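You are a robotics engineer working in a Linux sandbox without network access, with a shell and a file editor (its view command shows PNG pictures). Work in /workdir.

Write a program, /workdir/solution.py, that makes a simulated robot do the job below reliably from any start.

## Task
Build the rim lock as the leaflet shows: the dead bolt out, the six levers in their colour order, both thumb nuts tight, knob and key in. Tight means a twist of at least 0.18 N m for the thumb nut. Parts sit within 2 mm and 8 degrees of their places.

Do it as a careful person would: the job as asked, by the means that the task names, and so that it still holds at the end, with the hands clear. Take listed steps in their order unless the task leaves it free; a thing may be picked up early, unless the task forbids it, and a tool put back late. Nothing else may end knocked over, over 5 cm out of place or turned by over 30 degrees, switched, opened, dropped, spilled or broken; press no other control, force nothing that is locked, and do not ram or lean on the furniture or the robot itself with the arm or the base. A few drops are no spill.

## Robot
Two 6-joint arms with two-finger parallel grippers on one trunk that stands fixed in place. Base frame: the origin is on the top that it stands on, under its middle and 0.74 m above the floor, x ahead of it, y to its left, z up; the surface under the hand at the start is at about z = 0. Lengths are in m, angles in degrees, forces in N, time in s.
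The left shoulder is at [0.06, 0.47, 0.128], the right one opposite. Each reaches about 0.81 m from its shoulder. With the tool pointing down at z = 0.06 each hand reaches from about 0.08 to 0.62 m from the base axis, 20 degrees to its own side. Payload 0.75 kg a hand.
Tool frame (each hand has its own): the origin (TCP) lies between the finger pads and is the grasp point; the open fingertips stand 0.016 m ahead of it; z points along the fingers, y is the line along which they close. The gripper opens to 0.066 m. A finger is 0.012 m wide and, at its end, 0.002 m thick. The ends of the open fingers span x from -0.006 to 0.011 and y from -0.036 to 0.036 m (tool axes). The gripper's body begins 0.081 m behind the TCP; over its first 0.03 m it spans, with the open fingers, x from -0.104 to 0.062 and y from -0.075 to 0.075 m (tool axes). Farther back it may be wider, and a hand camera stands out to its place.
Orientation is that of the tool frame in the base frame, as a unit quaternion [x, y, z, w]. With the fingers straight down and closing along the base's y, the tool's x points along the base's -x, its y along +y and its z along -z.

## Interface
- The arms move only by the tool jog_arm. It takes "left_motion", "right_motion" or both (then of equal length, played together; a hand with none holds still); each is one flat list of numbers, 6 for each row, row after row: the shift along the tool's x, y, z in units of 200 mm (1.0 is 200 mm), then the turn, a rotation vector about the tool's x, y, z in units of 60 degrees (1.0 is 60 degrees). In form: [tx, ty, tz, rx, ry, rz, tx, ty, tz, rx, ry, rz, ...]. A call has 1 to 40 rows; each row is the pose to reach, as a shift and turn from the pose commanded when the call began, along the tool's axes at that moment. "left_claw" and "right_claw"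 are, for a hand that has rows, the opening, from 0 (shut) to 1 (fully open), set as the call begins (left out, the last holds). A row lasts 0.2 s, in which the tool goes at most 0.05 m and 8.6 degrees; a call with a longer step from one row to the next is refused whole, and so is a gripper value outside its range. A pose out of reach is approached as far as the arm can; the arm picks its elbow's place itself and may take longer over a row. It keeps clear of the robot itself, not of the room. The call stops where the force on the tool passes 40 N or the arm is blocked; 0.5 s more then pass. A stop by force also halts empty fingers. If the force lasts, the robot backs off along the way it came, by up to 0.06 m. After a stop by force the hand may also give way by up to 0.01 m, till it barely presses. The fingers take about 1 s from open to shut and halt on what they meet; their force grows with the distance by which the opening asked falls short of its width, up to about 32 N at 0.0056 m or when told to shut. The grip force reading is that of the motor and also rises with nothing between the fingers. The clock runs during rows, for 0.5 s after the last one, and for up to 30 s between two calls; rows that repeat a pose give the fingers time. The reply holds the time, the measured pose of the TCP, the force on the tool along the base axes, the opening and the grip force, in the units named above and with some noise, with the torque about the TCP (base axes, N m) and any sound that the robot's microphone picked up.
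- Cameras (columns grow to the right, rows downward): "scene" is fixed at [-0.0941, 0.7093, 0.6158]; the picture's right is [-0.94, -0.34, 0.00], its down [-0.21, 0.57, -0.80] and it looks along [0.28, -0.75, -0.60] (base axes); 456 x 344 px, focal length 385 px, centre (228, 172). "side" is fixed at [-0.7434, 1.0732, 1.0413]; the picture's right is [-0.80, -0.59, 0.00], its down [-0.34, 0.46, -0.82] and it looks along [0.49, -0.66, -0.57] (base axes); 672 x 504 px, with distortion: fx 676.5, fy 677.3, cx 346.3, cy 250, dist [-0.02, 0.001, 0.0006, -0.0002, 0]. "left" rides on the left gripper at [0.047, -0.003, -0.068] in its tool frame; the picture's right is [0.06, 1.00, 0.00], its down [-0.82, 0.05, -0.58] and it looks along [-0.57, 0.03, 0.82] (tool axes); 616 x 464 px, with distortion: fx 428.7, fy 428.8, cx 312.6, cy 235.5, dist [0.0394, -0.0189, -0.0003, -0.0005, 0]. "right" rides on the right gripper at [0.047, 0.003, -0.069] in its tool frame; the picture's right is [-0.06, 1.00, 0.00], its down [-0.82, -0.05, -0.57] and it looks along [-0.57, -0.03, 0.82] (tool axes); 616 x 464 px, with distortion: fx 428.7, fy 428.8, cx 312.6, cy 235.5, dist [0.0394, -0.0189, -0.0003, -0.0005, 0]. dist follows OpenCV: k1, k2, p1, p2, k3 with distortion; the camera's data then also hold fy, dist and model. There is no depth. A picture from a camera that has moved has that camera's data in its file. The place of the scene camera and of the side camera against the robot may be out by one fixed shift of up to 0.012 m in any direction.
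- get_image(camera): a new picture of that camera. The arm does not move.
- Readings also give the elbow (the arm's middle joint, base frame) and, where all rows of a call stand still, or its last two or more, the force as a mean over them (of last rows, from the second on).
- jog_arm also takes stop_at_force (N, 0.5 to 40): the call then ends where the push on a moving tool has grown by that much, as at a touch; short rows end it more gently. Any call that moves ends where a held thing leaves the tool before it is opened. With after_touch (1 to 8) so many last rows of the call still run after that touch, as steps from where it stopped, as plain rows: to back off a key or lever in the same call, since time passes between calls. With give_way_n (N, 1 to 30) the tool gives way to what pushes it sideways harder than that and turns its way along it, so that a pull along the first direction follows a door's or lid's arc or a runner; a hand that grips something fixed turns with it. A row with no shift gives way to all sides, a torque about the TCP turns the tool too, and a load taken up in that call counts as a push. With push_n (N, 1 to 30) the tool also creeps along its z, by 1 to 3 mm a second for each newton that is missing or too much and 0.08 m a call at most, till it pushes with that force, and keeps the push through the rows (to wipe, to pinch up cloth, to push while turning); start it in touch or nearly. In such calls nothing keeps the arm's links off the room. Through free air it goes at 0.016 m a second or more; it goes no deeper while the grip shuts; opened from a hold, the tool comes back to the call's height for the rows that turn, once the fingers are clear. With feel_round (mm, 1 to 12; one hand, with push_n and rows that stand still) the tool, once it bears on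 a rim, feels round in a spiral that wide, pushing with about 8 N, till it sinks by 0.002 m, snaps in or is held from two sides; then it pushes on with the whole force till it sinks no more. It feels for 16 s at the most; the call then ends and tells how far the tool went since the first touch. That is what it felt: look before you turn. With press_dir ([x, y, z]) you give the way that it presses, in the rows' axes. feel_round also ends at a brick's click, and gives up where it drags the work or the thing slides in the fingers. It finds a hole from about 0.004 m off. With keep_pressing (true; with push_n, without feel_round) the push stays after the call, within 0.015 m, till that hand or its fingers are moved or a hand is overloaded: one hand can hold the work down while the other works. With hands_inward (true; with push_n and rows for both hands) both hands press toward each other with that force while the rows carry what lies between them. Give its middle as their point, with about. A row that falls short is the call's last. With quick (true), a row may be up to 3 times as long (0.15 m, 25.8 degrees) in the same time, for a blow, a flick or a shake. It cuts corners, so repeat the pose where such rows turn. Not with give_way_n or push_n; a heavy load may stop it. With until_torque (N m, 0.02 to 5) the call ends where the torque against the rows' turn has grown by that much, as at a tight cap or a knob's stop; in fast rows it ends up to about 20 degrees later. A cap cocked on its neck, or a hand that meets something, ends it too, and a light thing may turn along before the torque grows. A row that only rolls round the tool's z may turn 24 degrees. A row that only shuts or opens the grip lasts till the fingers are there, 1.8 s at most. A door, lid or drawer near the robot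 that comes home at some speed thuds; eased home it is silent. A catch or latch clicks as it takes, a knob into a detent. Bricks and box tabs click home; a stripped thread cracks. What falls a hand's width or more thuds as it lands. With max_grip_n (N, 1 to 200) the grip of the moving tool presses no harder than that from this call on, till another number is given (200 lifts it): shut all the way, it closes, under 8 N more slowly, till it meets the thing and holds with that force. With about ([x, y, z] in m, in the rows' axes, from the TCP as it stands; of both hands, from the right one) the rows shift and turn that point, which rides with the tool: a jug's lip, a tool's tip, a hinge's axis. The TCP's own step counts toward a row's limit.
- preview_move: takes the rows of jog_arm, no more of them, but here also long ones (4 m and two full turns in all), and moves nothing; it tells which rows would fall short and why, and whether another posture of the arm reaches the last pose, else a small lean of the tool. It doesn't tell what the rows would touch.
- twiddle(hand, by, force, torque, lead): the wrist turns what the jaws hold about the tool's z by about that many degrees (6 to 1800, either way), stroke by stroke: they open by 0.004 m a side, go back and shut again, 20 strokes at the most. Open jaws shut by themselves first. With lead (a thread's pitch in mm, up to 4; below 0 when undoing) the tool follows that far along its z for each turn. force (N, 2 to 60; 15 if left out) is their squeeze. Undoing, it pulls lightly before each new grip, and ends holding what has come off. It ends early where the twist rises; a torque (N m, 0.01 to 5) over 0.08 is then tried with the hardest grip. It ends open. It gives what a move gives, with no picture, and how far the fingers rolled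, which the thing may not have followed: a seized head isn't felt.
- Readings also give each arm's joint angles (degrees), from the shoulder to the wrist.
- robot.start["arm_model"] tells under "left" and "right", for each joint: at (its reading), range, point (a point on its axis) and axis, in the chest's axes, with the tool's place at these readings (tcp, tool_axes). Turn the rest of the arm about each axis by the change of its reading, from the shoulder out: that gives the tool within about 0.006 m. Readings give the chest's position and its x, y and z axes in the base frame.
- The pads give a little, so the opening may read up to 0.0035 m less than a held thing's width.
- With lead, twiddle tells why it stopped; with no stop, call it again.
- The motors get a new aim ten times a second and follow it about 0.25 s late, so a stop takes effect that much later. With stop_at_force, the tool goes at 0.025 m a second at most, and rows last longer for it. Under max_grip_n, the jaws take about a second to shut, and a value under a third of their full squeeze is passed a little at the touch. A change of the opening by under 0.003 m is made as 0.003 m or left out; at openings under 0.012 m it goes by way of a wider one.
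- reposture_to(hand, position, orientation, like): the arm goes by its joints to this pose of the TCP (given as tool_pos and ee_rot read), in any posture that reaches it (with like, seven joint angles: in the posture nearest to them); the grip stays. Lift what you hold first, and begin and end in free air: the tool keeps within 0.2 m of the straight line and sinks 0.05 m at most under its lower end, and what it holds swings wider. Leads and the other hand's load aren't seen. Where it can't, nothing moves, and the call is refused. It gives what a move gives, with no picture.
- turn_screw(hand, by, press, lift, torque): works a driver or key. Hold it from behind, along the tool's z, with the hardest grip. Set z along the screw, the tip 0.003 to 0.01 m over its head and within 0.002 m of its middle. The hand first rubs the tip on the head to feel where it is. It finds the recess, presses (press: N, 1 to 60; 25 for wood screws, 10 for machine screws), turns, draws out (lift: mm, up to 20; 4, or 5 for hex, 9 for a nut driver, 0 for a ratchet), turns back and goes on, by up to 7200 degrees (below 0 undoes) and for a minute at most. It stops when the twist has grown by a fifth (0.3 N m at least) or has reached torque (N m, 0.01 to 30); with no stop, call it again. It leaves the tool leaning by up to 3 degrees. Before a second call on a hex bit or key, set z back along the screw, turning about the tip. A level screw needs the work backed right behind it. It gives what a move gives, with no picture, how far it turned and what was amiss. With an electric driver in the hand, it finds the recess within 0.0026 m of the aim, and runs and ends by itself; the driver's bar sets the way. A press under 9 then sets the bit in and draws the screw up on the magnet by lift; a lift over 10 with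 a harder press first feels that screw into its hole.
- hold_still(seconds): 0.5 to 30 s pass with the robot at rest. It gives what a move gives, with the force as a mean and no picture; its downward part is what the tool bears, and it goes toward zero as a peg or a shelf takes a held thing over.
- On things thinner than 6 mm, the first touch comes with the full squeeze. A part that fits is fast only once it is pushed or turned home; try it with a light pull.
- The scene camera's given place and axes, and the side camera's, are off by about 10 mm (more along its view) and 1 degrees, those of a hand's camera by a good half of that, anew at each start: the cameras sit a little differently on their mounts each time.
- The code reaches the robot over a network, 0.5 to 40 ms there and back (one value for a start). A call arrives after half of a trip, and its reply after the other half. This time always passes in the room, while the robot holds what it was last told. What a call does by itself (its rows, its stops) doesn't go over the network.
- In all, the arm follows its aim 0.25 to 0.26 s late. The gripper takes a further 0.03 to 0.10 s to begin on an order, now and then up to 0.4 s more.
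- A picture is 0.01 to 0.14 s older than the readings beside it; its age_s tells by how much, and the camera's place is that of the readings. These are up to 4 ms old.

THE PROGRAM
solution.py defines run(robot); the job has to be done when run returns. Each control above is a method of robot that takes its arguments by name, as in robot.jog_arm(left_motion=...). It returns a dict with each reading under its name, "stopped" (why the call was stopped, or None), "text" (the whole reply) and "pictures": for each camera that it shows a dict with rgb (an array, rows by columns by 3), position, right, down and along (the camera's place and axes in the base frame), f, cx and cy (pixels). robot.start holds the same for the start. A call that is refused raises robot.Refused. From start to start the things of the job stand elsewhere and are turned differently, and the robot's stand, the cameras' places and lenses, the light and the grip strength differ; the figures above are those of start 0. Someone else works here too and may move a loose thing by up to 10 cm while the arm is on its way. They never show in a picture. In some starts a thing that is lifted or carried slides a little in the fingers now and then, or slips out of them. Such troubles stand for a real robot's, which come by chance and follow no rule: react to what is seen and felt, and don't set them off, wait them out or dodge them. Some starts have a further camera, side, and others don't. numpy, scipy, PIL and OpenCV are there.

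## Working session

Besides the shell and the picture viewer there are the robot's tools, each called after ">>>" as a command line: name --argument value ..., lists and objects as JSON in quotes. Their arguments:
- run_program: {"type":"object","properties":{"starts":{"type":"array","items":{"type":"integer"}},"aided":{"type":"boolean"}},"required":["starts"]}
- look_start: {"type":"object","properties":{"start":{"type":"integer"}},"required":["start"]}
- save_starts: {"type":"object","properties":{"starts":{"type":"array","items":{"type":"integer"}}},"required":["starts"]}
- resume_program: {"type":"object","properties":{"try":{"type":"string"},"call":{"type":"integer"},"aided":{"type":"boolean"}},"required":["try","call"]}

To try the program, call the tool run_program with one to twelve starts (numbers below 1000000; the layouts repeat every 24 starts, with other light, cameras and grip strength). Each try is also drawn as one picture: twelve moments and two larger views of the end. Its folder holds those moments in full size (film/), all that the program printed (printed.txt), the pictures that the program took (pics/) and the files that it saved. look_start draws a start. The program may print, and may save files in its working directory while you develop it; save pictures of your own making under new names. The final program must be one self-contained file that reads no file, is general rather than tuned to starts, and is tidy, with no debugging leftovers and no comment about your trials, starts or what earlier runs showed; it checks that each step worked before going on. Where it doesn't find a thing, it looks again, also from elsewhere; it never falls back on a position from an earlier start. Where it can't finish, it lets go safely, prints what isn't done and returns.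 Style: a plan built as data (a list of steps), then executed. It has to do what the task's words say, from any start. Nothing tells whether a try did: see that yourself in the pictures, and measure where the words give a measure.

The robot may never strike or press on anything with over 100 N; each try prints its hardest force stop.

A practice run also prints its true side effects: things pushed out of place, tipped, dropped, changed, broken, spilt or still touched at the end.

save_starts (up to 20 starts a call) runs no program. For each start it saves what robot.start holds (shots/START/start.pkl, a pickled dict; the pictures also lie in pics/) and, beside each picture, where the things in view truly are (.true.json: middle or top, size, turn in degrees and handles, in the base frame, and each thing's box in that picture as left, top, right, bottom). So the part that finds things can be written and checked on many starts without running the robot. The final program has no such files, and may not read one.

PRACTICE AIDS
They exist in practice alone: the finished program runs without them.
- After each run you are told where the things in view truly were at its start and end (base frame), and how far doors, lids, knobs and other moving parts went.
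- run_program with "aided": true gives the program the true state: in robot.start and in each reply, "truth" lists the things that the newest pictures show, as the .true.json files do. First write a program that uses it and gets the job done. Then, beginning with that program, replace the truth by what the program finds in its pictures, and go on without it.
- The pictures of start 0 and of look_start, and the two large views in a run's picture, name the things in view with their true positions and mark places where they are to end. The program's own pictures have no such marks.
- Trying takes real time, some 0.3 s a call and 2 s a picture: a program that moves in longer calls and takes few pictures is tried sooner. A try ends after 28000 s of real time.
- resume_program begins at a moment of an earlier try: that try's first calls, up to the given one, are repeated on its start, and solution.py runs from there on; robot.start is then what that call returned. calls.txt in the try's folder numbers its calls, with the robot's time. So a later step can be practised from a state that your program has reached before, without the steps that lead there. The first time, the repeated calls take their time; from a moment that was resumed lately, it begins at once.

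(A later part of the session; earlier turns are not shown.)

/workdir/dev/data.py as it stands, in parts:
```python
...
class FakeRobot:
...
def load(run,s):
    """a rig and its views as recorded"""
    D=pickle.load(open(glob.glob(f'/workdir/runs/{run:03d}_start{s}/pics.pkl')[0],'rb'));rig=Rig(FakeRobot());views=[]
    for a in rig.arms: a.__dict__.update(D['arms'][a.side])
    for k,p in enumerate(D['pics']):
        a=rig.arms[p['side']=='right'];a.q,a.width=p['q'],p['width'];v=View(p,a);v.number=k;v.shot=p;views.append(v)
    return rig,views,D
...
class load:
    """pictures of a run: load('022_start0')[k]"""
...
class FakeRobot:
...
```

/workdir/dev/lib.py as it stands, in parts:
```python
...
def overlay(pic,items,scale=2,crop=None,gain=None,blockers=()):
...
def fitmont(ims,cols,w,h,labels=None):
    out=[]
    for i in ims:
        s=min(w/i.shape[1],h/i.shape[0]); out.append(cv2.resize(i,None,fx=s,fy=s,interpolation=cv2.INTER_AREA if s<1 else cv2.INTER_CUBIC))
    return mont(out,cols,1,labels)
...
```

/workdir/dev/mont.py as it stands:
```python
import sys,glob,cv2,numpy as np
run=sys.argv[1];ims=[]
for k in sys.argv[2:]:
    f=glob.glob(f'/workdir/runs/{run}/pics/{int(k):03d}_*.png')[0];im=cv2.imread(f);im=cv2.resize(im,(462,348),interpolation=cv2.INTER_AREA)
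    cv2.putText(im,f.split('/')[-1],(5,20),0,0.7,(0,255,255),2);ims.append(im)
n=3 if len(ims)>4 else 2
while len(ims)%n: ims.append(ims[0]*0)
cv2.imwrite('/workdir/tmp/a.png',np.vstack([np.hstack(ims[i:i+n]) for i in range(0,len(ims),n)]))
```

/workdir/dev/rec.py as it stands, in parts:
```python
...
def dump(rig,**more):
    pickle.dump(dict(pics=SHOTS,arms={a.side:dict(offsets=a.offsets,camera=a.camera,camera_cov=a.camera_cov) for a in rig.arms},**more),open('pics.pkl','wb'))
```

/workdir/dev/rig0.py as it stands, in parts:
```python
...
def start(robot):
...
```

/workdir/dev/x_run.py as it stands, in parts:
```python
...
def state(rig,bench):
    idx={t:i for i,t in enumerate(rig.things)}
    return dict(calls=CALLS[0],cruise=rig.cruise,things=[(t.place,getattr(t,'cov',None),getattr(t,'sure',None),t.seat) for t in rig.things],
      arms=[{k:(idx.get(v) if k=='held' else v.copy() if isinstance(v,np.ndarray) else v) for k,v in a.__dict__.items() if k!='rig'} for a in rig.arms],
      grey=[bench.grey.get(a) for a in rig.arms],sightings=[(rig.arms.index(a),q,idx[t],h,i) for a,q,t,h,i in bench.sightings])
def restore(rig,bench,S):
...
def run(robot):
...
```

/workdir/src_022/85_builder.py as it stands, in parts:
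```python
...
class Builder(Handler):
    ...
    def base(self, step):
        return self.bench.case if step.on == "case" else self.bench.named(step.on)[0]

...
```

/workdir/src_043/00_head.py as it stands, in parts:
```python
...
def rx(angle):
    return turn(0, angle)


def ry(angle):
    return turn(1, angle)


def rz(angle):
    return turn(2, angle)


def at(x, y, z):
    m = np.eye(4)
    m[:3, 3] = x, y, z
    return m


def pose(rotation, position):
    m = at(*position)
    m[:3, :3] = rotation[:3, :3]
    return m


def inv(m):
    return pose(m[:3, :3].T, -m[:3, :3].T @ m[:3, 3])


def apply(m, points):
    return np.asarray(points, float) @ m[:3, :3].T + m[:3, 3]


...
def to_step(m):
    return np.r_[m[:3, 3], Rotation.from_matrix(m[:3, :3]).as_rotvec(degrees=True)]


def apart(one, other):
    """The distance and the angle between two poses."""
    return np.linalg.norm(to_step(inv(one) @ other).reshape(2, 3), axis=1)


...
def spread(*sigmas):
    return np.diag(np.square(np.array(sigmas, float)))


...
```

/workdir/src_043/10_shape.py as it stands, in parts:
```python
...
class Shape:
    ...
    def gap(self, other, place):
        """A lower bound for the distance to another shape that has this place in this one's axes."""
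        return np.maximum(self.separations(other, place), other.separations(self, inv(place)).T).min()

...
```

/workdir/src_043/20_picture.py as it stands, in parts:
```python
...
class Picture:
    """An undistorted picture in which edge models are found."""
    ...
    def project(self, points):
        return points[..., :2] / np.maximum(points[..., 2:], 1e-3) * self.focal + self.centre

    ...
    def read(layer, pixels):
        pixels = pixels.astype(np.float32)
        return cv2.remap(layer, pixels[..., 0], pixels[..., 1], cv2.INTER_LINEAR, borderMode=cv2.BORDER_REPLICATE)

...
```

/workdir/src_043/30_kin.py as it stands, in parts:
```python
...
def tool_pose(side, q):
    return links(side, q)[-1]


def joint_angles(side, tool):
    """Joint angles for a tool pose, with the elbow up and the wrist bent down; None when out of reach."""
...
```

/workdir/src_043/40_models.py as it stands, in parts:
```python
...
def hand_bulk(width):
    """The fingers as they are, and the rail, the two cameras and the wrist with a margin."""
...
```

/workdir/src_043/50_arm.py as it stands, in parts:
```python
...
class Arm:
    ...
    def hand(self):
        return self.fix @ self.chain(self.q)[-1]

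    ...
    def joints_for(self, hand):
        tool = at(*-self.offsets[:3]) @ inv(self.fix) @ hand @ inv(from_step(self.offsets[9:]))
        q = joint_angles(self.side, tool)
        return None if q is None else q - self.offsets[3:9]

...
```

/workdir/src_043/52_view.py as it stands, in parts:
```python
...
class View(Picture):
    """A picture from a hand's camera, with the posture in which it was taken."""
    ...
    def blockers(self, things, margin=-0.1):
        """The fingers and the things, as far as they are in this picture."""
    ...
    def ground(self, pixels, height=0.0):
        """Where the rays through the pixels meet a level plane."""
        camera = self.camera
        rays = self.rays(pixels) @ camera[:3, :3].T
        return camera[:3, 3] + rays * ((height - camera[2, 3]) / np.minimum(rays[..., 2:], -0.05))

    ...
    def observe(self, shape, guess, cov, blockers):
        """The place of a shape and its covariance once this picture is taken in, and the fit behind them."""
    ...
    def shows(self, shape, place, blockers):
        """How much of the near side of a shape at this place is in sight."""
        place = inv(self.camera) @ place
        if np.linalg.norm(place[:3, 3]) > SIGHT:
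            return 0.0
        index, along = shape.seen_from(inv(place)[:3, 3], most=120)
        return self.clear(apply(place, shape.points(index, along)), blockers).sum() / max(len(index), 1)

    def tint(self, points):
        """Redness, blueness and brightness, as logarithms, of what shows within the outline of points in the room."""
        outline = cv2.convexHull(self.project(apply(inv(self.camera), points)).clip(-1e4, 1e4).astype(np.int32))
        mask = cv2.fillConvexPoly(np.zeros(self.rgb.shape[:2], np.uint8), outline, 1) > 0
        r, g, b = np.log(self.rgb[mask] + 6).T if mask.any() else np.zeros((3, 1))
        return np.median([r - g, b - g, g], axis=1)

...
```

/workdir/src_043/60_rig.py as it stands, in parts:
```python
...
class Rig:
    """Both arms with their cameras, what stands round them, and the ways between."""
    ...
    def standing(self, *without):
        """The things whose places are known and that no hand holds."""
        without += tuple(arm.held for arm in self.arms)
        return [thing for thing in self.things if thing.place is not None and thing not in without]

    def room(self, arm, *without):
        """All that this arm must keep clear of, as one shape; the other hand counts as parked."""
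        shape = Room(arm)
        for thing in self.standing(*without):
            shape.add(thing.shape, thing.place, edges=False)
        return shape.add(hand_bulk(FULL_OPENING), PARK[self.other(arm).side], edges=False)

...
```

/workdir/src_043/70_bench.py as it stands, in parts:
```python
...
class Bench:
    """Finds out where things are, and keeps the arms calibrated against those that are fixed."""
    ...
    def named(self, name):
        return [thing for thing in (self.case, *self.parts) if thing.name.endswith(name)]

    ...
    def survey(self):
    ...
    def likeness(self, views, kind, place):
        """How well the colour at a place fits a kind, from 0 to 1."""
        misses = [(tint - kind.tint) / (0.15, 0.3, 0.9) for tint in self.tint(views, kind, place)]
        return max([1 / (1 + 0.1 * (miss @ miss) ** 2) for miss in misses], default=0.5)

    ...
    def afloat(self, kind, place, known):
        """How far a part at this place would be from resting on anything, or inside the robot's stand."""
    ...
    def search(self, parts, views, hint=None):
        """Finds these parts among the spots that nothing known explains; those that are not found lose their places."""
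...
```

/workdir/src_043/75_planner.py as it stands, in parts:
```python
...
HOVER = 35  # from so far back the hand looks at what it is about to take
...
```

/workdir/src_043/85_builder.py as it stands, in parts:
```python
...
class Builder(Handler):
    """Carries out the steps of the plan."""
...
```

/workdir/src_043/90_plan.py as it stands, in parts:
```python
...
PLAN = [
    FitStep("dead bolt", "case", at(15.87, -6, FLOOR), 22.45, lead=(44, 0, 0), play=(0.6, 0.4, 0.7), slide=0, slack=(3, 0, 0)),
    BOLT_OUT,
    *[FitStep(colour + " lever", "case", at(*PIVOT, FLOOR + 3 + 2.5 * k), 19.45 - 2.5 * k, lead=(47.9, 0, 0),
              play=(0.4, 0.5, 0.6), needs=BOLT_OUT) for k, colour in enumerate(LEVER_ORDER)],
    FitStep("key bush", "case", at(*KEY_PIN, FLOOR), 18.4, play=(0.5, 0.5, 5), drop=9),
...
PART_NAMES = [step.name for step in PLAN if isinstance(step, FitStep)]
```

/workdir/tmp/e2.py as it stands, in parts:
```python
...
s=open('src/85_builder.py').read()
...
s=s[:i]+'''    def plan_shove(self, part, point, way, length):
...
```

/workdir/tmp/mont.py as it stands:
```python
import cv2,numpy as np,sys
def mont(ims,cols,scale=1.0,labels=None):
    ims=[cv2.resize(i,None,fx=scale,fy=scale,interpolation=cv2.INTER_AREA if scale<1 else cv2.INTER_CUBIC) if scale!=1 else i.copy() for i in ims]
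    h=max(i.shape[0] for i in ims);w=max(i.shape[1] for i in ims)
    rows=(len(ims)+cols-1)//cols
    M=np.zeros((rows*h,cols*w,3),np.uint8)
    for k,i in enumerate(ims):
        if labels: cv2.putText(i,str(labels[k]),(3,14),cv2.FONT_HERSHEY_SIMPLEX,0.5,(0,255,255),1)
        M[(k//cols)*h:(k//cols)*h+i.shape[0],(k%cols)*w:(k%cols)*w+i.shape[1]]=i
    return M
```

```bash
cd /workdir && cat src/65_kinds* | grep -v "^ *note("; cat dev/lib.py | head -40
```

```text
# ---------------------------------------------------------------- the kinds of parts

class Grip:
    """Where the hand is in a part's axes, how wide the part is there, how little that is liked,
    and how far the part may lean when it is let go and yet come to stand (below zero: it is to be laid down)."""

    def __init__(self, place, width, cost=0.0, topple=8, edgewise=False):
        self.place, self.width, self.cost, self.topple = place, width, cost, topple
        self.edgewise = edgewise  # held by its faces, the part cannot swing, but hardly shows against the lock
        self.slant = 180 - lean(place)
        self.pitch = np.degrees(np.arctan2(-place[2, 0], -place[2, 2]))  # of the part's foot toward the camera


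def grips(point, width, depth, turns, pad=PAD_MIDDLE, **how):
    """Grips on a point of a part that lies this far behind the fingertips, turned so from straight down."""
    return [Grip(at(*point) @ turned @ rx(180) @ at(-pad, 0, depth - FINGER_TIP), width, **how) for turned in turns]


def spins(step):
    return [rz(angle) for angle in range(0, 360, step)]


def pitched(pitches, step=360):
    return [spin @ ry(pitch) for spin in spins(step) for pitch in pitches]


def slanted(*angles):
    """The hand leans toward the part's x, with its camera on either side."""
    return [ry(angle) @ spin for angle in angles for spin in spins(180)]


def bar_grips(x, z, width, depth, end):
    """Grips on a bar 17.5 high: from above, and to right it from its back or from a side."""
    found = grips((x, 0, z), width, depth, slanted(0)) + grips((x, 0, 6), width, 2, slanted(180), cost=3)
    found += grips((x, 0, z), width, depth, slanted(-15, 15), cost=5)
    found += grips((end, 0, 8.75), width, 3, slanted(*OVERTURNED), cost=3, topple=68)
    for side in (1, -1):
        found += grips((x + 3, -6 * side, 8.75), 17.5, 3, [rx(90 * side) @ spin for spin in spins(180)], cost=3, topple=46)
    return found


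def lever_grips():
    found = grips((49, 0, 1.25), 24, 2.5, slanted(0, 180)) + grips((14, 0, 1.25), 24, 2.5, slanted(0, 180), cost=1)
    for x, side in ((46, 1), (18, -1)):
        found += grips((x + 3 * side, 0, 1.25), 24, 2, slanted(-15, 15), cost=6)
        found += grips((x, 0, 1.25), 24, -1.5, slanted(*np.multiply(side, OVERTURNED)), cost=3, topple=72)
    return found


def end_grips(middle, length, turns, depth=2.5):
    """Grips on the ends of a round part that lies on its side, which serve only to move it."""
    return grips((0, 0, middle), length, depth, [turned @ rx(90) @ spin for turned in turns for spin in spins(180)],
                 cost=3, topple=0)


class Rest:
    """A way for a part to lie, at any heading: by itself, or leaning on something."""

    def __init__(self, tilt=0, rolls=(0,), period=360, leaning=False):
        self.poses, self.period, self.leaning = [rx(tilt) @ rz(roll) for roll in rolls], period, leaning

    def turns(self, size):
        return [rz(yaw) @ tilted for tilted in self.poses for yaw in np.arange(0, self.period, min(15, 450 / size))]


def leaning(tilts, rolls=(0,)):
    return [Rest(tilt, rolls, leaning=True) for tilt in tilts]


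class Kind:
    """A shape with its grips, the ways it may lie, the turns that leave it as it is, and a patch of its colour."""

    def __init__(self, shape, grips, tint, rests, twins=(np.eye(4),), patch=None, plain=0.45, blind=(), lookalikes=(),
                 stacked=False):
        self.shape, self.tint, self.twins, self.rests = shape, np.array(tint), twins, rests
        self.blind = blind  # turns that hardly show from above
        self.lookalikes = lookalikes  # turns that leave most of its edges where they are
        self.stacked = stacked  # whether only its colour tells it from what it is laid on
        self.plain = plain  # how well it matches a picture at the least
        self.grips = [grip for grip in grips if shape.gap(hand_bulk(grip.width + 2), grip.place) > 0]
        self.patch = shape.corners[0] if patch is None else patch
        self.size = np.linalg.norm(np.ptp(shape.hull, axis=0))
        self.middle = (shape.hull.min(axis=0) + shape.hull.max(axis=0)) / 2
        self.round = len(twins) >= 24


class Part(Thing):
    def __init__(self, name, kind):
        super().__init__(name, kind.shape)
        self.kind, self.cov, self.grip = kind, None, None
        self.sure = False  # whether it is still thought to lie at its place
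        self.tried = []  # the arms and the poses of the hand with which it could not be taken
        self.step = self.base = None  # the step that fits it, and the thing that it is fitted to

    def seats(self):
        return [(0, self.base.place @ self.step.seat @ twin) for twin in self.kind.twins]


LEVER_TINTS = {"red": (0.95, -0.1, -0.35), "white": (0.05, -0.05, 0.55), "blue": (-0.35, 0.55, 0),
               "black": (0.05, 0, -0.5), "green": (-0.75, -0.5, 0.15), "purple": (0.45, 0.55, -0.15)}
ANY_PITCH, OVERTURNED, ANY_SIDE = range(-180, 180, 10), (125, 130, 135, 140), (0, 90, 180, 270)


def kinds():
    def flips(height):
        return spins(15) + [spin @ at(0, 0, height) @ rx(180) for spin in spins(15)]

    lever, patch = (lever_shape(), lever_grips()), np.c_[rectangle(10, 19, -8, 8), np.full(4, LEVER_THICKNESS)]
    flat = [Rest(), Rest(180)] + leaning((20, 160), ANY_SIDE)
    bar = flat + [Rest(90, (0, 180))]
    hub = [grip for spin in spins(15) for grip in grips((*FOLLOWER_HOLE, 9), 28, 3.5, [spin], cost=3 * abs(spin[0, 1]))]
    coil = [grip for x, pitch in itertools.product((0, -9, 9), (0, -12, 12, -30, 30, -50, 50))
            for grip in grips((x, 0, 0), 9, 2, [ry(pitch)], cost=abs(x) / 2 + abs(pitch) / 5, topple=20)]
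    return {
        **{colour + " lever": Kind(*lever, tint, flat, patch=patch, stacked=True) for colour, tint in LEVER_TINTS.items()},
        "dead bolt": Kind(dead_bolt_shape(), bar_grips(29, 14.5, 21.4, 3, 50), (0, 0, 0), bar),
        "key bush": Kind(ring_shape(6.96, 2.3, 0, 8.5),
                         grips((0, 0, 5), 13.9, 2.5, pitched(ANY_PITCH), topple=30) + end_grips(4.25, 8.5, spins(360))
                         + grips((0, 0, 8.5), 13.9, 2.5, pitched((-80, -65, 65, 80)), cost=3, topple=30),
                         (0.7, -0.6, -0.3), [Rest(period=1), Rest(90, period=180)] + leaning([50]), flips(8.5)),
        "packing washer": Kind(ring_shape(8, 3.34, 0, 2.5),
                               grips((0, 0, 1.25), 16, 2, pitched([0])) + end_grips(1.25, 2.5, spins(360), -2)
                               + grips((0, 0, 1.25), 16, 2, pitched((-50, -30, -12, 12, 30, 50)), cost=6, topple=40), (0, 0, 0),
                               [Rest(period=1)] + leaning([30]), flips(2.5), stacked=True),
        "latch": Kind(latch_shape(), bar_grips(15, 16, 26, 2.2, 18) + grips((-41.8, 0, 14), 26, 3, slanted(0), cost=14)
                      + [grip for z in (11, 16) for grip in grips((-41.8, 0, z), 5.8, 2, [rz(90), rz(-90)], cost=z)],
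                      (0.35, -1.15, -0.5), bar),
        "latch spring": Kind(spring_shape(), coil, (0.15, -0.2, -1), [Rest(period=180)] + leaning((25, 45), [90]),
                             [spin @ rx(roll) for spin in spins(180) for roll in (0, -12, 12)], plain=0.3),
        "follower": Kind(follower_shape(),
                         grips((0, 0, 18), 16.5, 3, pitched(ANY_PITCH, 15)) + end_grips(9.7, 24.2, spins(15))
                         + grips((0, 0, 16), 16.5, 3, slanted(70, 80, 90, 100), topple=40), (-0.05, 0.05, 0),
                         [Rest(), Rest(180), Rest(90, [4]), Rest(90, [176]), Rest(120, [90])]
                         + leaning([90], (45, 90, 135)) + leaning([60], (0, 90, 180)), plain=0.36, lookalikes=spins(90)[1:]),
        "cover": Kind(cover_shape(), hub, (0, 0, 0), [Rest()] + leaning([15], ANY_SIDE)),
        "thumb nut": Kind(nut_shape(), grips((0, 0, 8), 24.9, 3, pitched(ANY_PITCH), pad=0, topple=35), (0.2, -1, 0),
                          [Rest(period=1), Rest(180, period=1), Rest(90)] + leaning((30, 60, 120, 150)), spins(15)),
        "key": Kind(key_shape(), grips((0, 0, 48), 4.1, 5, [rz(-90), rz(-90) @ ry(15)], edgewise=True)
                    + grips((0, 0, 48), 4.1, 5, [rz(90), rz(90) @ ry(15)], cost=1, edgewise=True)
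                    + grips((0, 0, 45.5), 27.8, -0.7, slanted(-55, -50, -45, 45, 50, 55), cost=1, topple=-1)
                    + grips((0, 0, 49.5), 27.8, 1.7, slanted(-90, 90), cost=3, topple=-1)
                    + [grip for z in (16, 30) for grip in grips((0, 0, z), 6.8, 2.3, slanted(-90, 90), cost=4, topple=-1)],
                    (0, 0, 0), [Rest(), Rest(90, (90, -90))] + leaning((70, 110), (90, -90)), plain=0.4),
        "knob": Kind(knob_shape(), grips((0, 0, 58), 39.8, 4, pitched([*range(-36, 60, 12), -130, -80, 80, 130], 15), topple=-1),
                     (0, 0, -1), [Rest(period=90), Rest(73, (0, 45)), Rest(180, period=90)] + leaning((60, 85)), spins(90),
                     blind=[rz(angle) for angle in (-30, -15, 15, 30, 45)]),
    }


import glob,pickle,json,sys,os
for _f in sorted(glob.glob('/workdir/src/[0-9]*.py')):
    exec(compile(open(_f).read(),_f,'exec'))
sys.path.insert(0,'/workdir/tmp')
from mont import mont
np.set_printoptions(precision=2,suppress=True,linewidth=220)
def overlay(pic,items,scale=2,crop=None,gain=None,blockers=()):
    im=pic.rgb[:,:,::-1]
    if gain is None: gain=min(3,235/np.percentile(im,98))
    im=np.clip(im*gain,0,255).astype(np.uint8)
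    im=cv2.resize(im,None,fx=scale,fy=scale,interpolation=cv2.INTER_CUBIC)
    allp=[]
    for k,(sh,M) in enumerate(items):
        i,a=pic.visible(sh,M,blockers)
        if not len(i): continue
        _,px,_=pic.outline(sh,M,i,a); allp.append(px)
        for u in px: cv2.circle(im,tuple(np.round(((u+.5)*scale-.5)*16).astype(int)),12,[(0,0,255),(0,255,0),(255,0,255),(255,255,0)][k%4],-1,cv2.LINE_AA,4)
    if crop=='auto' and allp:
        a=np.vstack(allp); crop=(max(0,a[:,0].min()-15),max(0,a[:,1].min()-15),a[:,0].max()+15,a[:,1].max()+15)
    if crop is not None and crop!='auto':
        x0,y0,x1,y1=[int(c*scale) for c in crop]; im=im[y0:y1,x0:x1]
    return im
def fitmont(ims,cols,w,h,labels=None):
    out=[]
    for i in ims:
        s=min(w/i.shape[1],h/i.shape[0]); out.append(cv2.resize(i,None,fx=s,fy=s,interpolation=cv2.INTER_AREA if s<1 else cv2.INTER_CUBIC))
    return mont(out,cols,1,labels)
def learn(make,par,views,fixed=(),widths=(4,3,2,1.4,1,1,.8,.8),sig=3.,posecov=None,verbose=True):
    """views: list of [pic, place, blockers]; refines shape parameters and poses together"""
    par=dict(par);p0=dict(par);names=[k for k in par if k not in fixed]
    for width in widths:
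        sh=make(par); alt=[make({**par,k:par[k]+.01}) for k in names]
        n=len(names);H=np.eye(n)/sig**2;g=np.array([(p0[k]-par[k])/sig**2 for k in names]);back=[];sc=[]
        for v in views:
            pic,M,bl=v[:3]
            i,a=pic.visible(sh,M,bl)
            if len(i)<8: back.append(None);sc.append(0);continue
            X,px,nr=pic.outline(sh,M,i,a)
            off,sure=pic.edges_near(px,nr,2.5*width+1)
            W=sure/(1+(off/width)**2)**2;b=W.argmax(1);r=np.arange(len(i));w=W[r,b]/(0.25+0.03*np.bincount(i)[i]);o=off[r,b]
```

>>> save_starts --starts '[2010,2015]'

```text
shots/2010: start.pkl, pics/000_scene.true.json, pics/000_right.true.json, pics/000_left.true.json, pics/000_side.true.json
shots/2015: start.pkl, pics/000_scene.true.json, pics/000_right.true.json, pics/000_left.true.json, pics/000_side.true.json
```

```bash
cd /workdir && cat runs/043_start2015/pics/446_right.json; sed -n '/^def state/,/^def restore/p' dev/x_run.py; cat > dev/replay.py <<'E'
# replay.py : offline state of a clean run.  R=Replay('043_start2015'); R.fitted(12); R.view(446)
exec(open('/workdir/dev/data.py').read())
exec(open('/workdir/dev/x_run.py').read().split('def state')[1].join(['def state','']).split('def _picture')[0],globals());CALLS=[0]
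class Replay:
    def __init__(s,run):
        s.run=run;s.dir=next(d for d in (f'/workdir/keep/{run}/pics',f'/workdir/runs/{run}/pics',f'/workdir/keep/{run}') if glob.glob(d+'/*_left.png'))
        rob=FakeRobot();rob.start=pickle.load(open(f'/workdir/shots/{run.split("start")[1]}/start.pkl','rb'))
        s.rig=rig=Rig(rob);s.bench=Bench(rig,PART_NAMES);s.builder=Builder(rig,s.bench)
        s.mount={a.side:inv(tool_pose(a.side,a.q))@Picture(rob.start['pictures'][a.side]).given for a in rig.arms}
        s.files={int(os.path.basename(f).split('_')[0]):f for f in glob.glob(s.dir+'/*.png')};s.files.pop(0)
        cache=f'/workdir/tmp/replay_{run}.pkl'
        if os.path.exists(cache): restore(rig,s.bench,pickle.load(open(cache,'rb')));return
        todo=sorted(s.files)
        def look(point,distance,arms=None,azimuths=None,pitches=None,unlike=()):
            v=s.view(todo[0]);H=v.arm.hand;want=rz(azimuths[0])@ry(pitches[0])@rx(180)
            if v.arm in arms and apart(H,want)[1]<12: todo.pop(0);return v
        rig.look=look
        for a in rig.arms: a.take_aim=lambda:None
        s.bench.survey();print('survey used up to',todo[0])
        del rig.look
        for a in rig.arms: del a.take_aim
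        pickle.dump(state(rig,s.bench),open(cache,'wb'))
    def view(s,k,width=66.):
        f=s.files[k];p=json.load(open(f[:-3]+'json'));p['rgb']=cv2.imread(f)[:,:,::-1].copy()
        a=s.rig.arms['right' in f];cam=pose(Rotation.from_matrix(np.c_[p['right'],p['down'],p['along']]).as_matrix(),np.array(p['position'])*1000)
        a.q,a.width=joint_angles(a.side,cam@inv(s.mount[a.side])),width;v=View(p,a);v.number=k;return v
    def fitted(s,n):
        for step in PLAN[:n+1]:
            if isinstance(step,FitStep):
                part=[p for p in s.bench.named(step.name) if p.seat is None][0];part.step,part.base=step,s.bench.named(step.on)[0]
                if step is PLAN[n]: return part
                part.seat=part.base.seat@step.seat;part.place=s.bench.case.place@part.seat
E
cat > tmp/t42.py <<'E'
exec(open('/workdir/dev/replay.py').read())
R=Replay(sys.argv[1])
for t in R.rig.things[1:]:
    if t.name in('case','key','latch spring','knob','follower'): print(t.name,None if t.place is None else to_step(t.place))
E
(python3 tmp/t42.py 043_start2015 > tmp/o1 2>&1 &  python3 tmp/t42.py 043_start2010 > tmp/o2 2>&1; wait); cat tmp/o1 tmp/o2
```

```text
{"position": [0.3229, -0.1917, 0.1299], "right": [-0.9957, 0.0917, 0.015], "down": [0.0682, 0.6121, 0.7878], "along": [0.0631, 0.7854, -0.6157], "f": 428.7, "cx": 312.6, "cy": 235.5, "fy": 428.8, "dist": [0.0394, -0.0189, -0.0003, -0.0005, 0], "model": "radial", "age_s": 0.047}def state(rig,bench):
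    idx={t:i for i,t in enumerate(rig.things)}
    return dict(calls=CALLS[0],cruise=rig.cruise,things=[(t.place,getattr(t,'cov',None),getattr(t,'sure',None),t.seat) for t in rig.things],
      arms=[{k:(idx.get(v) if k=='held' else v.copy() if isinstance(v,np.ndarray) else v) for k,v in a.__dict__.items() if k!='rig'} for a in rig.arms],
      grey=[bench.grey.get(a) for a in rig.arms],sightings=[(rig.arms.index(a),q,idx[t],h,i) for a,q,t,h,i in bench.sightings])
def restore(rig,bench,S):
survey used up to 93
case [182.57 -10.07  33.5   -0.    -0.   -90.16]
latch spring [  27.44 -313.16   16.5    -0.     -0.    -91.02]
follower [ 239.76 -391.56    0.83   -0.16    1.04  -12.43]
key [ 146.77 -239.06   12.     -0.     -0.    -91.02]
knob [341.13  55.85  -0.31  -0.1    0.23  49.49]
survey used up to 93
case [180.61 -12.8   33.5   -0.    -0.   -90.91]
latch spring [  51.48 -320.63   16.5    -0.     -0.    -90.57]
follower [102.13 -55.7    2.2   -0.28   0.08 133.7 ]
key [ 170.24 -245.61   12.     -0.     -0.    -90.57]
knob [342.26 -57.05  -0.14   0.05   0.04  14.99]
```

```bash
cd /workdir && cat > tmp/t43.py <<'E'
exec(open('/workdir/dev/replay.py').read())
import time
def explain(B,views,part,place):
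    known=B.rig.standing(part);kind=part.kind;out=[]
    for v in views:
        bl=v.blockers(known);f=v.observe(kind.shape,place,spread(1,1,1,1,1,3),bl)[2]
        out.append(f'{v.number}: shows {v.shows(kind.shape,place,bl):.2f} sc {f.score:.2f} d {f.distinct:.2f} n {f.count} tint {np.round(B.tint([v],kind,place),2)}')
    print('    '+'\n    '.join(out));print('    likeness',round(B.likeness(views,kind,place),2),'afloat',round(B.afloat(kind,place,known),1))
def go(R,part,idx,hint,guess=None):
    V=[R.view(k) for k in idx];part.place=guess;t=time.time()
    m=R.bench.search([part],V,np.array(hint,float)).get(part)
    print(idx,m and (apply(m.place,part.kind.middle),round(m.merit,2),m.witnesses),round(time.time()-t))
    if m: explain(R.bench,V,part,m.place)
    return V,m
if __name__=='__main__':
  R=Replay('043_start2015');part=R.fitted(12)
  T=at(327,-96,4.4)@rz(89)
  V,m=go(R,part,[446,448],T[:3,3],T);explain(R.bench,V,part,T)
  V,m=go(R,part,[446,448,450,454],T[:3,3],T);explain(R.bench,V,part,T)
  ims=[overlay(v,[(part.shape,v.observe(part.shape,T,spread(2,2,2,1,1,3),[])[2].place)],5,'auto') for v in V]
  cv2.imwrite('tmp/a.png',fitmont(ims,4,350,350))
  V,m=go(R,part,[456,459,462],T[:3,3]);explain(R.bench,V,part,T)
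  V,m=go(R,part,[464,468],m.place[:3,3],m.place)
E
python3 tmp/t43.py
```

```text
[446, 448] (array([323.73, -96.78,   1.36]), np.float64(0.31), np.int64(2)) 3
    446: shows 0.85 sc 0.78 d 1.00 n 101 tint [[-0.07  0.07 -0.97]]
    448: shows 0.68 sc 0.57 d 1.00 n 66 tint [[-0.09  0.06 -1.23]]
    likeness 0.52 afloat 3.3
    446: shows 1.00 sc 0.77 d 1.00 n 112 tint [[-0.1   0.08 -0.47]]
    448: shows 1.00 sc 0.65 d 1.00 n 69 tint [[-0.08  0.06 -1.05]]
    likeness 0.5 afloat 0.0
[446, 448, 450, 454] (array([324.74, -96.24,   2.39]), np.float64(0.31), np.int64(4)) 7
    446: shows 0.87 sc 0.78 d 1.00 n 89 tint [[-0.08  0.07 -0.9 ]]
    448: shows 0.71 sc 0.63 d 1.00 n 69 tint [[-0.08  0.06 -1.24]]
    450: shows 0.89 sc 0.76 d 1.00 n 116 tint [[-0.06  0.05 -1.32]]
    454: shows 0.87 sc 0.68 d 1.00 n 81 tint [[-0.08  0.08 -0.71]]
    likeness 0.55 afloat 2.2
    446: shows 1.00 sc 0.77 d 1.00 n 112 tint [[-0.1   0.08 -0.47]]
    448: shows 1.00 sc 0.65 d 1.00 n 69 tint [[-0.08  0.06 -1.05]]
    450: shows 1.00 sc 0.72 d 1.00 n 116 tint [[-0.07  0.06 -1.19]]
    454: shows 1.00 sc 0.69 d 1.00 n 80 tint [[-0.1   0.08 -0.42]]
    likeness 0.53 afloat 0.0
[456, 459, 462] (array([325.52, -97.61,   2.62]), np.float64(0.33), np.int64(3)) 5
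    456: shows 0.88 sc 0.53 d 1.00 n 91 tint [[-0.1   0.08 -0.81]]
    459: shows 0.89 sc 0.83 d 1.00 n 117 tint [[-0.08  0.07 -0.89]]
    462: shows 0.88 sc 0.77 d 1.00 n 89 tint [[-0.07  0.07 -0.68]]
    likeness 0.51 afloat 1.9
    456: shows 1.00 sc 0.57 d 1.00 n 83 tint [[-0.1   0.08 -0.66]]
    459: shows 1.00 sc 0.87 d 1.00 n 124 tint [[-0.08  0.07 -0.85]]
    462: shows 1.00 sc 0.48 d 1.00 n 122 tint [[-0.08  0.08 -0.61]]
    likeness 0.49 afloat 0.0
[464, 468] (array([203.64, -25.14,  23.75]), np.float64(0.3), np.int64(2)) 14
    464: shows 1.00 sc 0.51 d 1.00 n 132 tint [[ 0.17 -0.54 -0.09]]
    468: shows 1.00 sc 0.43 d 1.00 n 132 tint [[ 0.   -0.05 -0.16]]
    likeness 0.7 afloat 2.5
```

View /workdir/tmp/a.png

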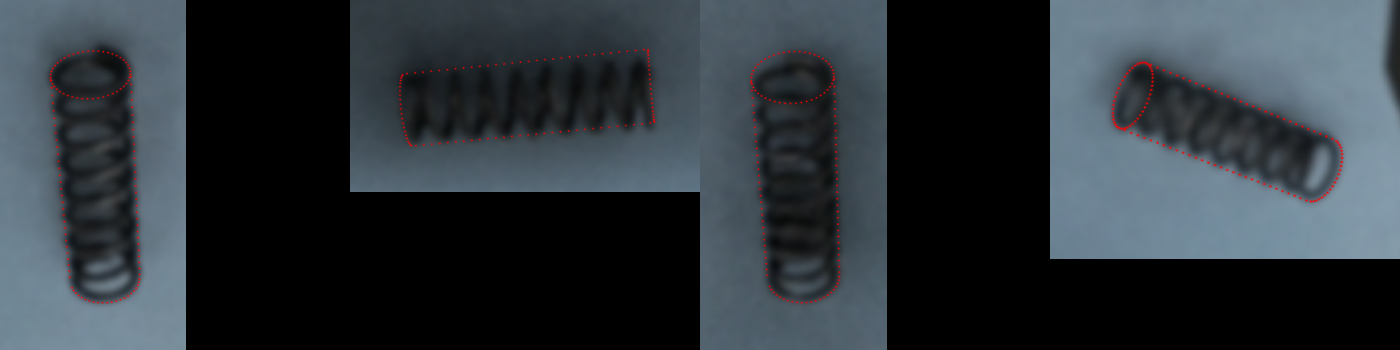

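```bash
cd /workdir && cat > tmp/t44.py <<'E'
__name__='x';exec(open('/workdir/tmp/t43.py').read())
R=Replay('043_start2010');part=R.fitted(20)
def aimpoint(k,z):
    v=R.view(k);return v.ground(v.project(np.array([0,-.17,1.])),z)
for k in (1067,1072,1074,1077,1081,1084,1087,1092,1095,1098,1100): print(k,aimpoint(k,15))
h=aimpoint(1067,15)
V,m=go(R,part,[1067,1072],h)
V,m=go(R,part,[1067,1072,1074],h)
V,m=go(R,part,[1067,1072,1074,1077],h)
W,m2=go(R,part,[1081,1084,1087],h)
X,m3=go(R,part,[1092,1095,1098,1100],aimpoint(1092,15))
ims=[overlay(v,[(part.shape,inv(v.camera)@q.place)] if q else [],1) for vs,q in ((V,m),(W,m2),(X,m3)) for v in vs]
cv2.imwrite('tmp/a.png',fitmont(ims[:9],3,500,380))
E
python3 tmp/t44.py
```

```text
1067 [ 185.07 -127.9    15.  ]
1072 [ 171.34 -112.54   15.  ]
1074 [223.68 -99.04  15.  ]
1077 [181.03 -82.57  15.  ]
1081 [146.6  -74.86  15.  ]
1084 [151.97 -52.49  15.  ]
1087 [154.39 -76.48  15.  ]
1092 [189.6  -80.78  15.  ]
1095 [186.67 -66.01  15.  ]
1098 [ 219.43 -176.02   15.  ]
1100 [177.8  -81.72  15.  ]
[1067, 1072] (array([ 215.07, -194.58,   14.56]), np.float64(0.26), np.int64(1)) 22
    1067: shows 0.61 sc 0.26 d 1.00 n 171 tint []
    1072: shows 0.84 sc 0.42 d 1.00 n 244 tint [[ 0.18 -0.22 -0.18]]
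    likeness 0.72 afloat 0
[1067, 1072, 1074] (array([198.01, -84.66,  19.67]), np.float64(0.3), np.int64(0)) 21
    1067: shows 0.66 sc 0.37 d 1.00 n 169 tint [[ 0.19 -0.7  -0.54]]
    1072: shows 0.25 sc 0.43 d 1.00 n 52 tint []
    1074: shows 0.37 sc 0.35 d 1.00 n 91 tint [[-0.02  0.01  0.32]]
    likeness 1.0 afloat 0
[1067, 1072, 1074, 1077] (array([198.01, -84.66,  19.67]), np.float64(0.3), np.int64(0)) 23
    1067: shows 0.66 sc 0.37 d 1.00 n 169 tint [[ 0.19 -0.7  -0.54]]
    1072: shows 0.25 sc 0.43 d 1.00 n 52 tint []
    1074: shows 0.37 sc 0.35 d 1.00 n 91 tint [[-0.02  0.01  0.32]]
    1077: shows 0.55 sc 0.18 d 1.00 n 135 tint [[ 0.17 -0.84 -0.3 ]]
    likeness 1.0 afloat 0
[1081, 1084, 1087] (array([ 214.22, -174.15,   27.67]), np.float64(0.3), np.int64(1)) 19
    1081: shows 0.00 sc 0.00 d 0.00 n 0 tint []
    1084: shows 1.00 sc 0.45 d 1.00 n 265 tint [[ 0.04 -0.03 -0.02]]
    1087: shows 0.00 sc 0.00 d 0.00 n 0 tint []
    likeness 1.0 afloat 5.6
[1092, 1095, 1098, 1100] (array([225.44, -78.05,   4.2 ]), np.float64(0.53), np.int64(1)) 26
    1092: shows 0.38 sc 0.51 d 1.00 n 84 tint [[-0.01 -0.03 -0.42]]
    1095: shows 0.12 sc 0.82 d 0.10 n 9 tint [[-0.01 -0.01  0.08]]
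    1098: shows 0.34 sc 0.31 d 1.00 n 122 tint []
    1100: shows 0.23 sc 0.60 d 1.00 n 33 tint [[-0.01  0.    0.2 ]]
    likeness 1.0 afloat 0.7
```

View /workdir/tmp/a.png

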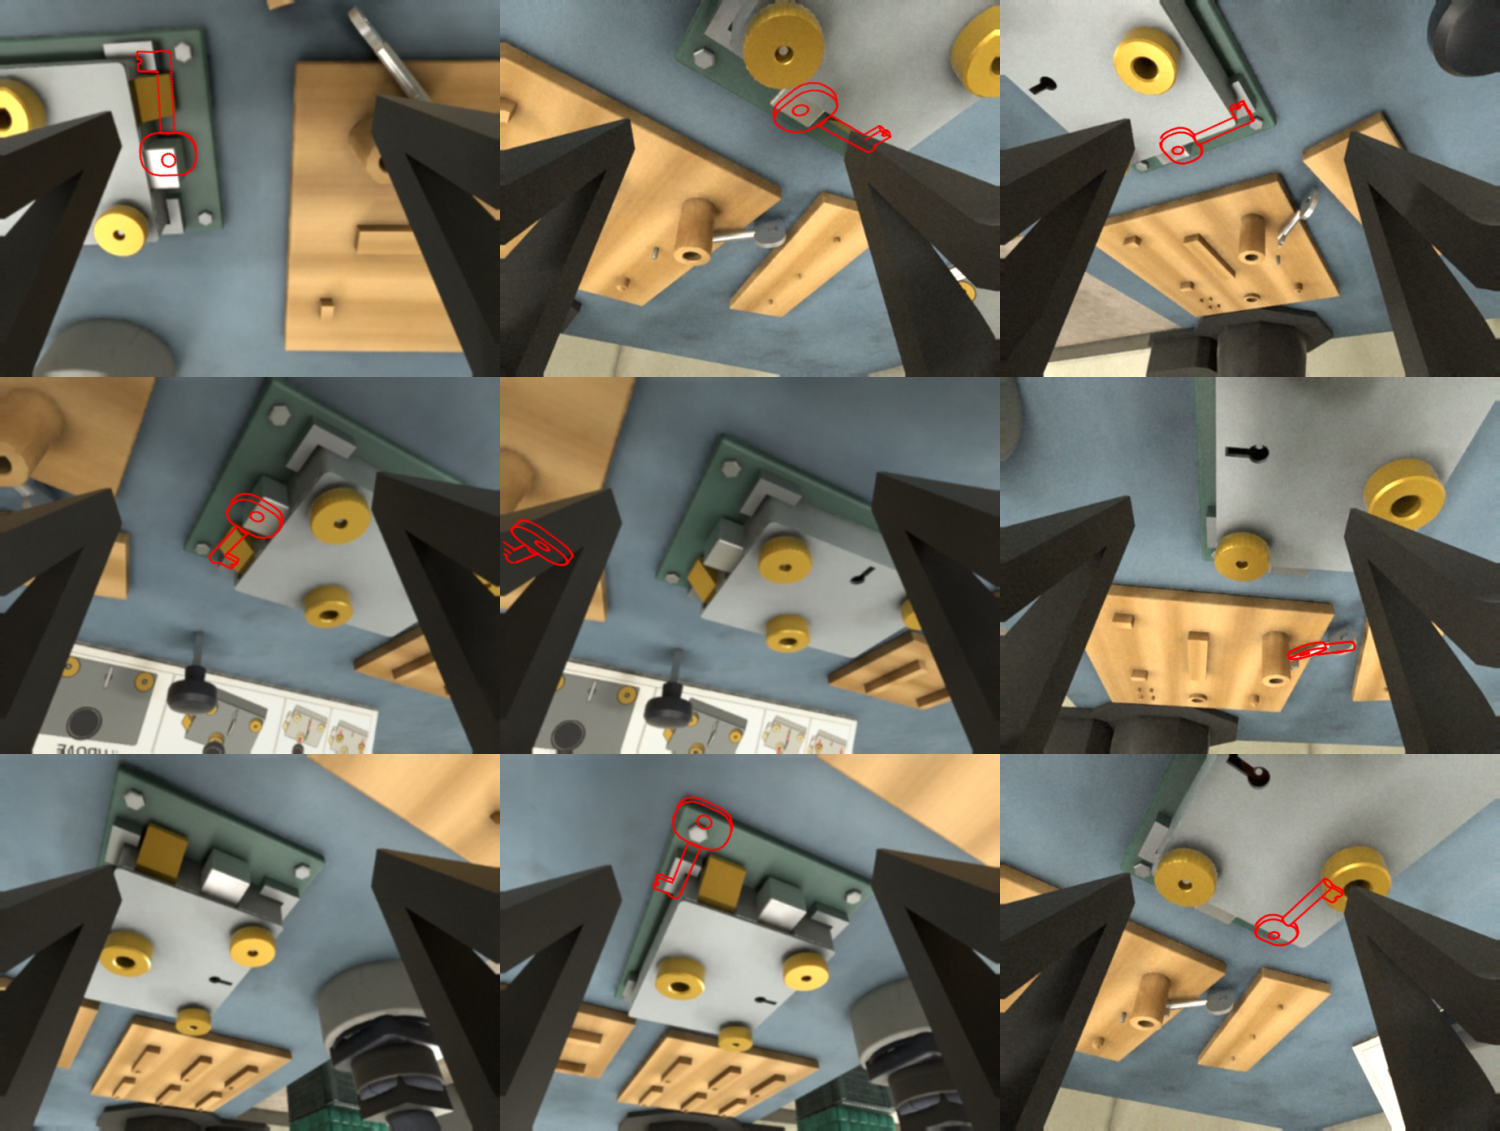

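```bash
cd /workdir && cat src/30_kin* | sed -n '/^def joint_room/,$p'; cat src/75_planner* | grep -v "^ *note("; cat > tmp/t45.py <<'E'
exec(open('/workdir/dev/replay.py').read())
R=Replay('043_start2010');part=R.fitted(10)
for k in (387,403,418,434,506,1103,1163):
    v=R.view(k,40);a=v.arm;room=R.rig.room(a,part)
    print(k,v.q,[ (a.joints_for(a.hand@at(0,0,d))[4].round(1),round(room.gap(hand_bulk(36),a.hand@at(0,0,d)),1)) for d in (0,15,HOVER)])
E
python3 tmp/t45.py
```

```text
def joint_room(q):
    return -np.inf if q is None else min((q - JOINT_LOW).min(), (JOINT_HIGH - q).min())


def base_room(side, q):
    """How far the hand stays outside the ball round the arm's base that the robot keeps it out of."""
    points = apply(tool_pose(side, q), HAND_CORE[:, :3]) - (*SHOULDER[side][:2], 84)
    return (np.linalg.norm(points, axis=1) - HAND_CORE[:, 3]).min()


def joint_rates(frames, place):
    """The step of a thing that rides on the tool, in its own axes, for a degree of each joint."""
    back = inv(place)
    return np.array([carry(back @ f)[:, 3 + axis] for f, axis in zip(frames, (2, 1, 1, 2, 1, 2))]).T




# ---------------------------------------------------------------- choosing grips

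HOVER = 35  # from so far back the hand looks at what it is about to take
SKIMS = (0, 0), (1, 1.5), (2, 3)  # how far the fingers may stay short of a grip, and at what cost
Reach = collections.namedtuple("Reach", "cost place opening short")  # the part, turned to suit the grip; the hand stays short
Move = collections.namedtuple("Move", "cost arm grip take leave")


def posture_cost(arm, hand, daring=0):
    """How awkward a pose of the hand is; None if the arm cannot work there."""
    tilt = 180 - lean(hand)
    q = arm.joints_for(hand) if tilt < 72 else None
    room = arm.room_at(q)
    if room < 4 - daring or joint_room(arm.joints_for(raised(hand, 45))) < 2:
        return None
    if arm.room_at(arm.joints_for(raised(hand @ at(0, 0, -HOVER), 20))) < 2:
        return None
    return (tilt / 30) ** 2 + max(0, 1 - room / 20) ** 2 * 4 + (max(0, 70 - q[2]) / 30) ** 2 + abs(q[5]) / 400


def ways_down(grip, before):
    """The ways in which a grip can put down a part that leant so before, best first, as (cost, its lean when let go,
    its lean at rest): so that it comes to stand, so that it lies a quarter turn nearer to that, or as it lay."""
    ways = [(angle / 12, angle, 0) for angle in range(0, grip.topple + 1, 4) if angle < grip.slant + 2]
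    ways += [(25, 88, 88)] * int(before > 115 or grip.topple < 0) + [(40, before, before)]
    return sorted((cost + ((grip.slant - angle) / 30) ** 2, angle, end) for cost, angle, end in ways
                  if abs(grip.slant - angle) < 70)


class Planner:
    """Chooses the arm and the grip with which a part can be both taken where it is and left somewhere else.

    daring: by how many millimetres the hand may have less room than usual when it takes the part.
    """

    def __init__(self, rig, bench, part, daring=0):
        self.rig, self.bench, self.part, self.daring = rig, bench, part, daring
        self.rooms = {arm: rig.room(arm, part) for arm in rig.arms}

    def ranked(self, arm, grip, places):
        def failures(hand):
            return sum(other is arm and np.all(apart(tried, hand) < (12, 35)) for other, tried in self.part.tried)

        costs = [(posture_cost(arm, place @ grip.place, self.daring), extra, place) for extra, place in places]
        return sorted([(cost + extra + 6 * failures(place @ grip.place), place) for cost, extra, place in costs
                       if cost is not None], key=lambda option: option[0])

    def best(self, arm, grip, ranked, margins, shorts, least_gap=0.5):
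        """The cheapest of the ranked places at which the hand has room, opened by a margin and short by a height."""
        room, best = self.rooms[arm], None
        for cost, place in ranked:
            for (k, margin), (short, extra) in itertools.product(enumerate(margins), shorts):
                opening, hand = min(FULL_OPENING, grip.width + 2 * margin), raised(place, short) @ grip.place
                least = cost + 0.4 * k + extra
                if best and least >= best.cost:
                    continue
                gap = room.gap(hand_bulk(opening), hand)
                if gap + margins[0] + shorts[-1][0] < least_gap:
                    break
                total = least + 0.5 * max(0, 3 - gap)
                if gap > least_gap and (not best or total < best.cost):
                    ways = raised(hand, 15), raised(hand, 40), hand @ at(0, 0, -HOVER)
                    shuts = room.gap(hand_bulk(grip.width + 1), hand) > least_gap - 1
                    if shuts and all(room.gap(hand_bulk(opening), way) > least_gap for way in ways):
                        best = Reach(total, place, opening, short)
        return best

    def leave(self, arm, grip, targets, most_drop):
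        """The best way to leave the part at a target; for one that is in the hand, less room will do."""
        drops = [(drop, drop / 4) for drop in (0, 1.5, 3, 5, 7, 9.5, 11, 12.5) if drop <= most_drop]
        margins, least_gap = ((3, 2, 1.2), 0) if arm.held else ((3, 2), 0.5)
        return self.best(arm, grip, self.ranked(arm, grip, targets), margins, drops, least_gap)

    def plan(self, source, grips, targets, most_drop):
        """The best Move, or None; targets gives (cost, place) for all places where a grip may leave the part."""
        angles, options, best = (0, 5, 10) if self.daring and self.part.kind.round else (0,), [], None
        sources = [(0, source @ twin @ rz(angle)) for twin in self.part.kind.twins for angle in angles]
        for arm, grip in itertools.product(self.rig.arms, grips):
            takes = self.ranked(arm, grip, sources)
            places = takes and targets(grip)
            if places:
                options.append((grip.cost + takes[0][0] + min(cost for cost, _ in places), arm, grip, takes, places))
        for least, arm, grip, takes, places in sorted(options, key=lambda option: option[0]):
            if best and least >= best.cost:
                break
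            take = self.best(arm, grip, takes, (7, 4.5, 2.5, 1.5)[:3 + (self.daring > 0)], SKIMS, 0.5 - self.daring)
            leave = take and self.leave(arm, grip, places, most_drop)
            if leave and (not best or grip.cost + take.cost + leave.cost < best.cost):
                best = Move(grip.cost + take.cost + leave.cost, arm, grip, take, leave)
        return best

    def direct(self, source):
        """The best Move that takes the part from a place straight to its seat."""
        part = self.part
        return self.plan(source, list(filter(part.step.allows, part.kind.grips)), lambda grip: part.seats(), part.step.drop)

    def roundabout(self):
        """The best Move that takes the part to a free spot."""
        return self.plan(self.part.place, self.part.kind.grips, self.resting_places, 5)

    def free_spots(self):
        """Points on the table between the boards that are far from everything, as (cost, point)."""
        fixed, reach = [self.bench.jig, *self.bench.boards], self.part.kind.size / 2
        table = ConvexHull(np.vstack([apply(thing.place, thing.shape.hull)[:, :2] for thing in fixed])).equations
        post, spots = Shape().rod(0, 0, 0.5, 1, 40), []
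        for x, y in itertools.product(range(100, 401, 15), range(-330, 331, 15)):
            if (table @ (x, y, 1)).max() < -10:
                gap = min(thing.shape.gap(post, inv(thing.place) @ at(x, y, 0)) for thing in self.rig.standing(self.part)[1:])
                spots.append((max(0, 50 - gap + reach) / 15 + np.hypot(x - 260, y) / 300, gap, (x, y)))
        chosen = []
        for cost, gap, point in sorted(spots):
            if gap > 0.7 * reach + 8 and all(np.hypot(*np.subtract(point, p)) > 50 for _, p in chosen):
                chosen.append((cost, point))
        return chosen[:8]

    def resting_places(self, grip):
        """Where a grip can let the part go on the table, as (cost, place)."""
        kind, back = self.part.kind, -grip.place[:3, 2]

        def tipped(angle):
            return ry(-angle) @ rz(-np.degrees(np.arctan2(back[1], back[0]))) @ at(*-kind.middle)

        places = []
        for cost, angle, end in ways_down(grip, lean(self.part.place))[:4]:
            low = kind.shape.hull[apply(tipped(angle), kind.shape.hull)[:, 2].argmin()]
            pivoted = at(*(apply(tipped(end), low) * (1, 1, 0) - apply(tipped(angle), low))) @ tipped(angle)
            places += [(cost + extra, at(*point, 0) @ spin @ pivoted) for extra, point in self.free_spots for spin in spins(45)]
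        return places

    def handy(self, place):
        """Whether the part, lying so, can be fitted, or taken with a grip that brings it nearer to standing."""
        sources = [(0, place @ twin) for twin in self.part.kind.twins]
        grips = [grip for grip in self.part.kind.grips if any(end < lean(place) - 20 for *_, end in ways_down(grip, lean(place)))]
        return self.direct(place) or any(self.best(arm, grip, self.ranked(arm, grip, sources), [4.5], SKIMS)
                                         for arm in self.rig.arms for grip in grips)

    def put_aside(self, arm, grip):
        """How to leave the part on the table so that it stands, or else so that the next grip gets further."""
        places, tried = self.resting_places(grip), []
        while len(tried) < 25 and (leave := self.leave(arm, grip, places, 7)):
            spot = at(*leave.place[:3, 3])
            if lean(leave.place) < grip.topple + 1 or all(self.handy(spot @ rz(a) @ inv(spot) @ leave.place) for a in (-12, 12)):
                return leave
            places = [(cost, place) for cost, place in places if place is not leave.place]
            tried.append(leave)
        return tried[0] if tried else None


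387 [ 71.23 -21.18 148.4    7.51  24.17  -9.27] [(np.float64(24.2), np.float64(8.9)), (np.float64(20.2), np.float64(-1.0)), (np.float64(15.0), np.float64(-2.3))]
403 [ 71.38 -20.57 148.31   9.2   24.82 -10.83] [(np.float64(24.8), np.float64(6.0)), (np.float64(20.8), np.float64(-4.1)), (np.float64(15.6), np.float64(-4.7))]
418 [ 71.06 -20.38 147.99   8.99  24.6  -10.69] [(np.float64(24.6), np.float64(8.3)), (np.float64(20.6), np.float64(-2.4)), (np.float64(15.5), np.float64(-2.4))]
434 [ 69.75 -20.3  147.92  11.18  25.1  -15.15] [(np.float64(25.1), np.float64(8.2)), (np.float64(21.1), np.float64(-2.4)), (np.float64(16.0), np.float64(-2.4))]
506 [ 71.79 -20.11 148.45   8.41  23.41 170.72] [(np.float64(23.4), np.float64(7.5)), (np.float64(19.4), np.float64(-3.6)), (np.float64(14.2), np.float64(-6.0))]
1103 [ 55.56   8.66 122.94  49.64  37.27  16.89] [(np.float64(37.3), np.float64(9.5)), (np.float64(35.2), np.float64(2.2)), (np.float64(32.7), np.float64(-6.7))]
1163 [-74.27  22.7   92.06  -0.3   68.41 -77.83] [(np.float64(68.4), np.float64(7.2)), (np.float64(66.0), np.float64(-3.4)), (np.float64(62.8), np.float64(-7.7))]
```

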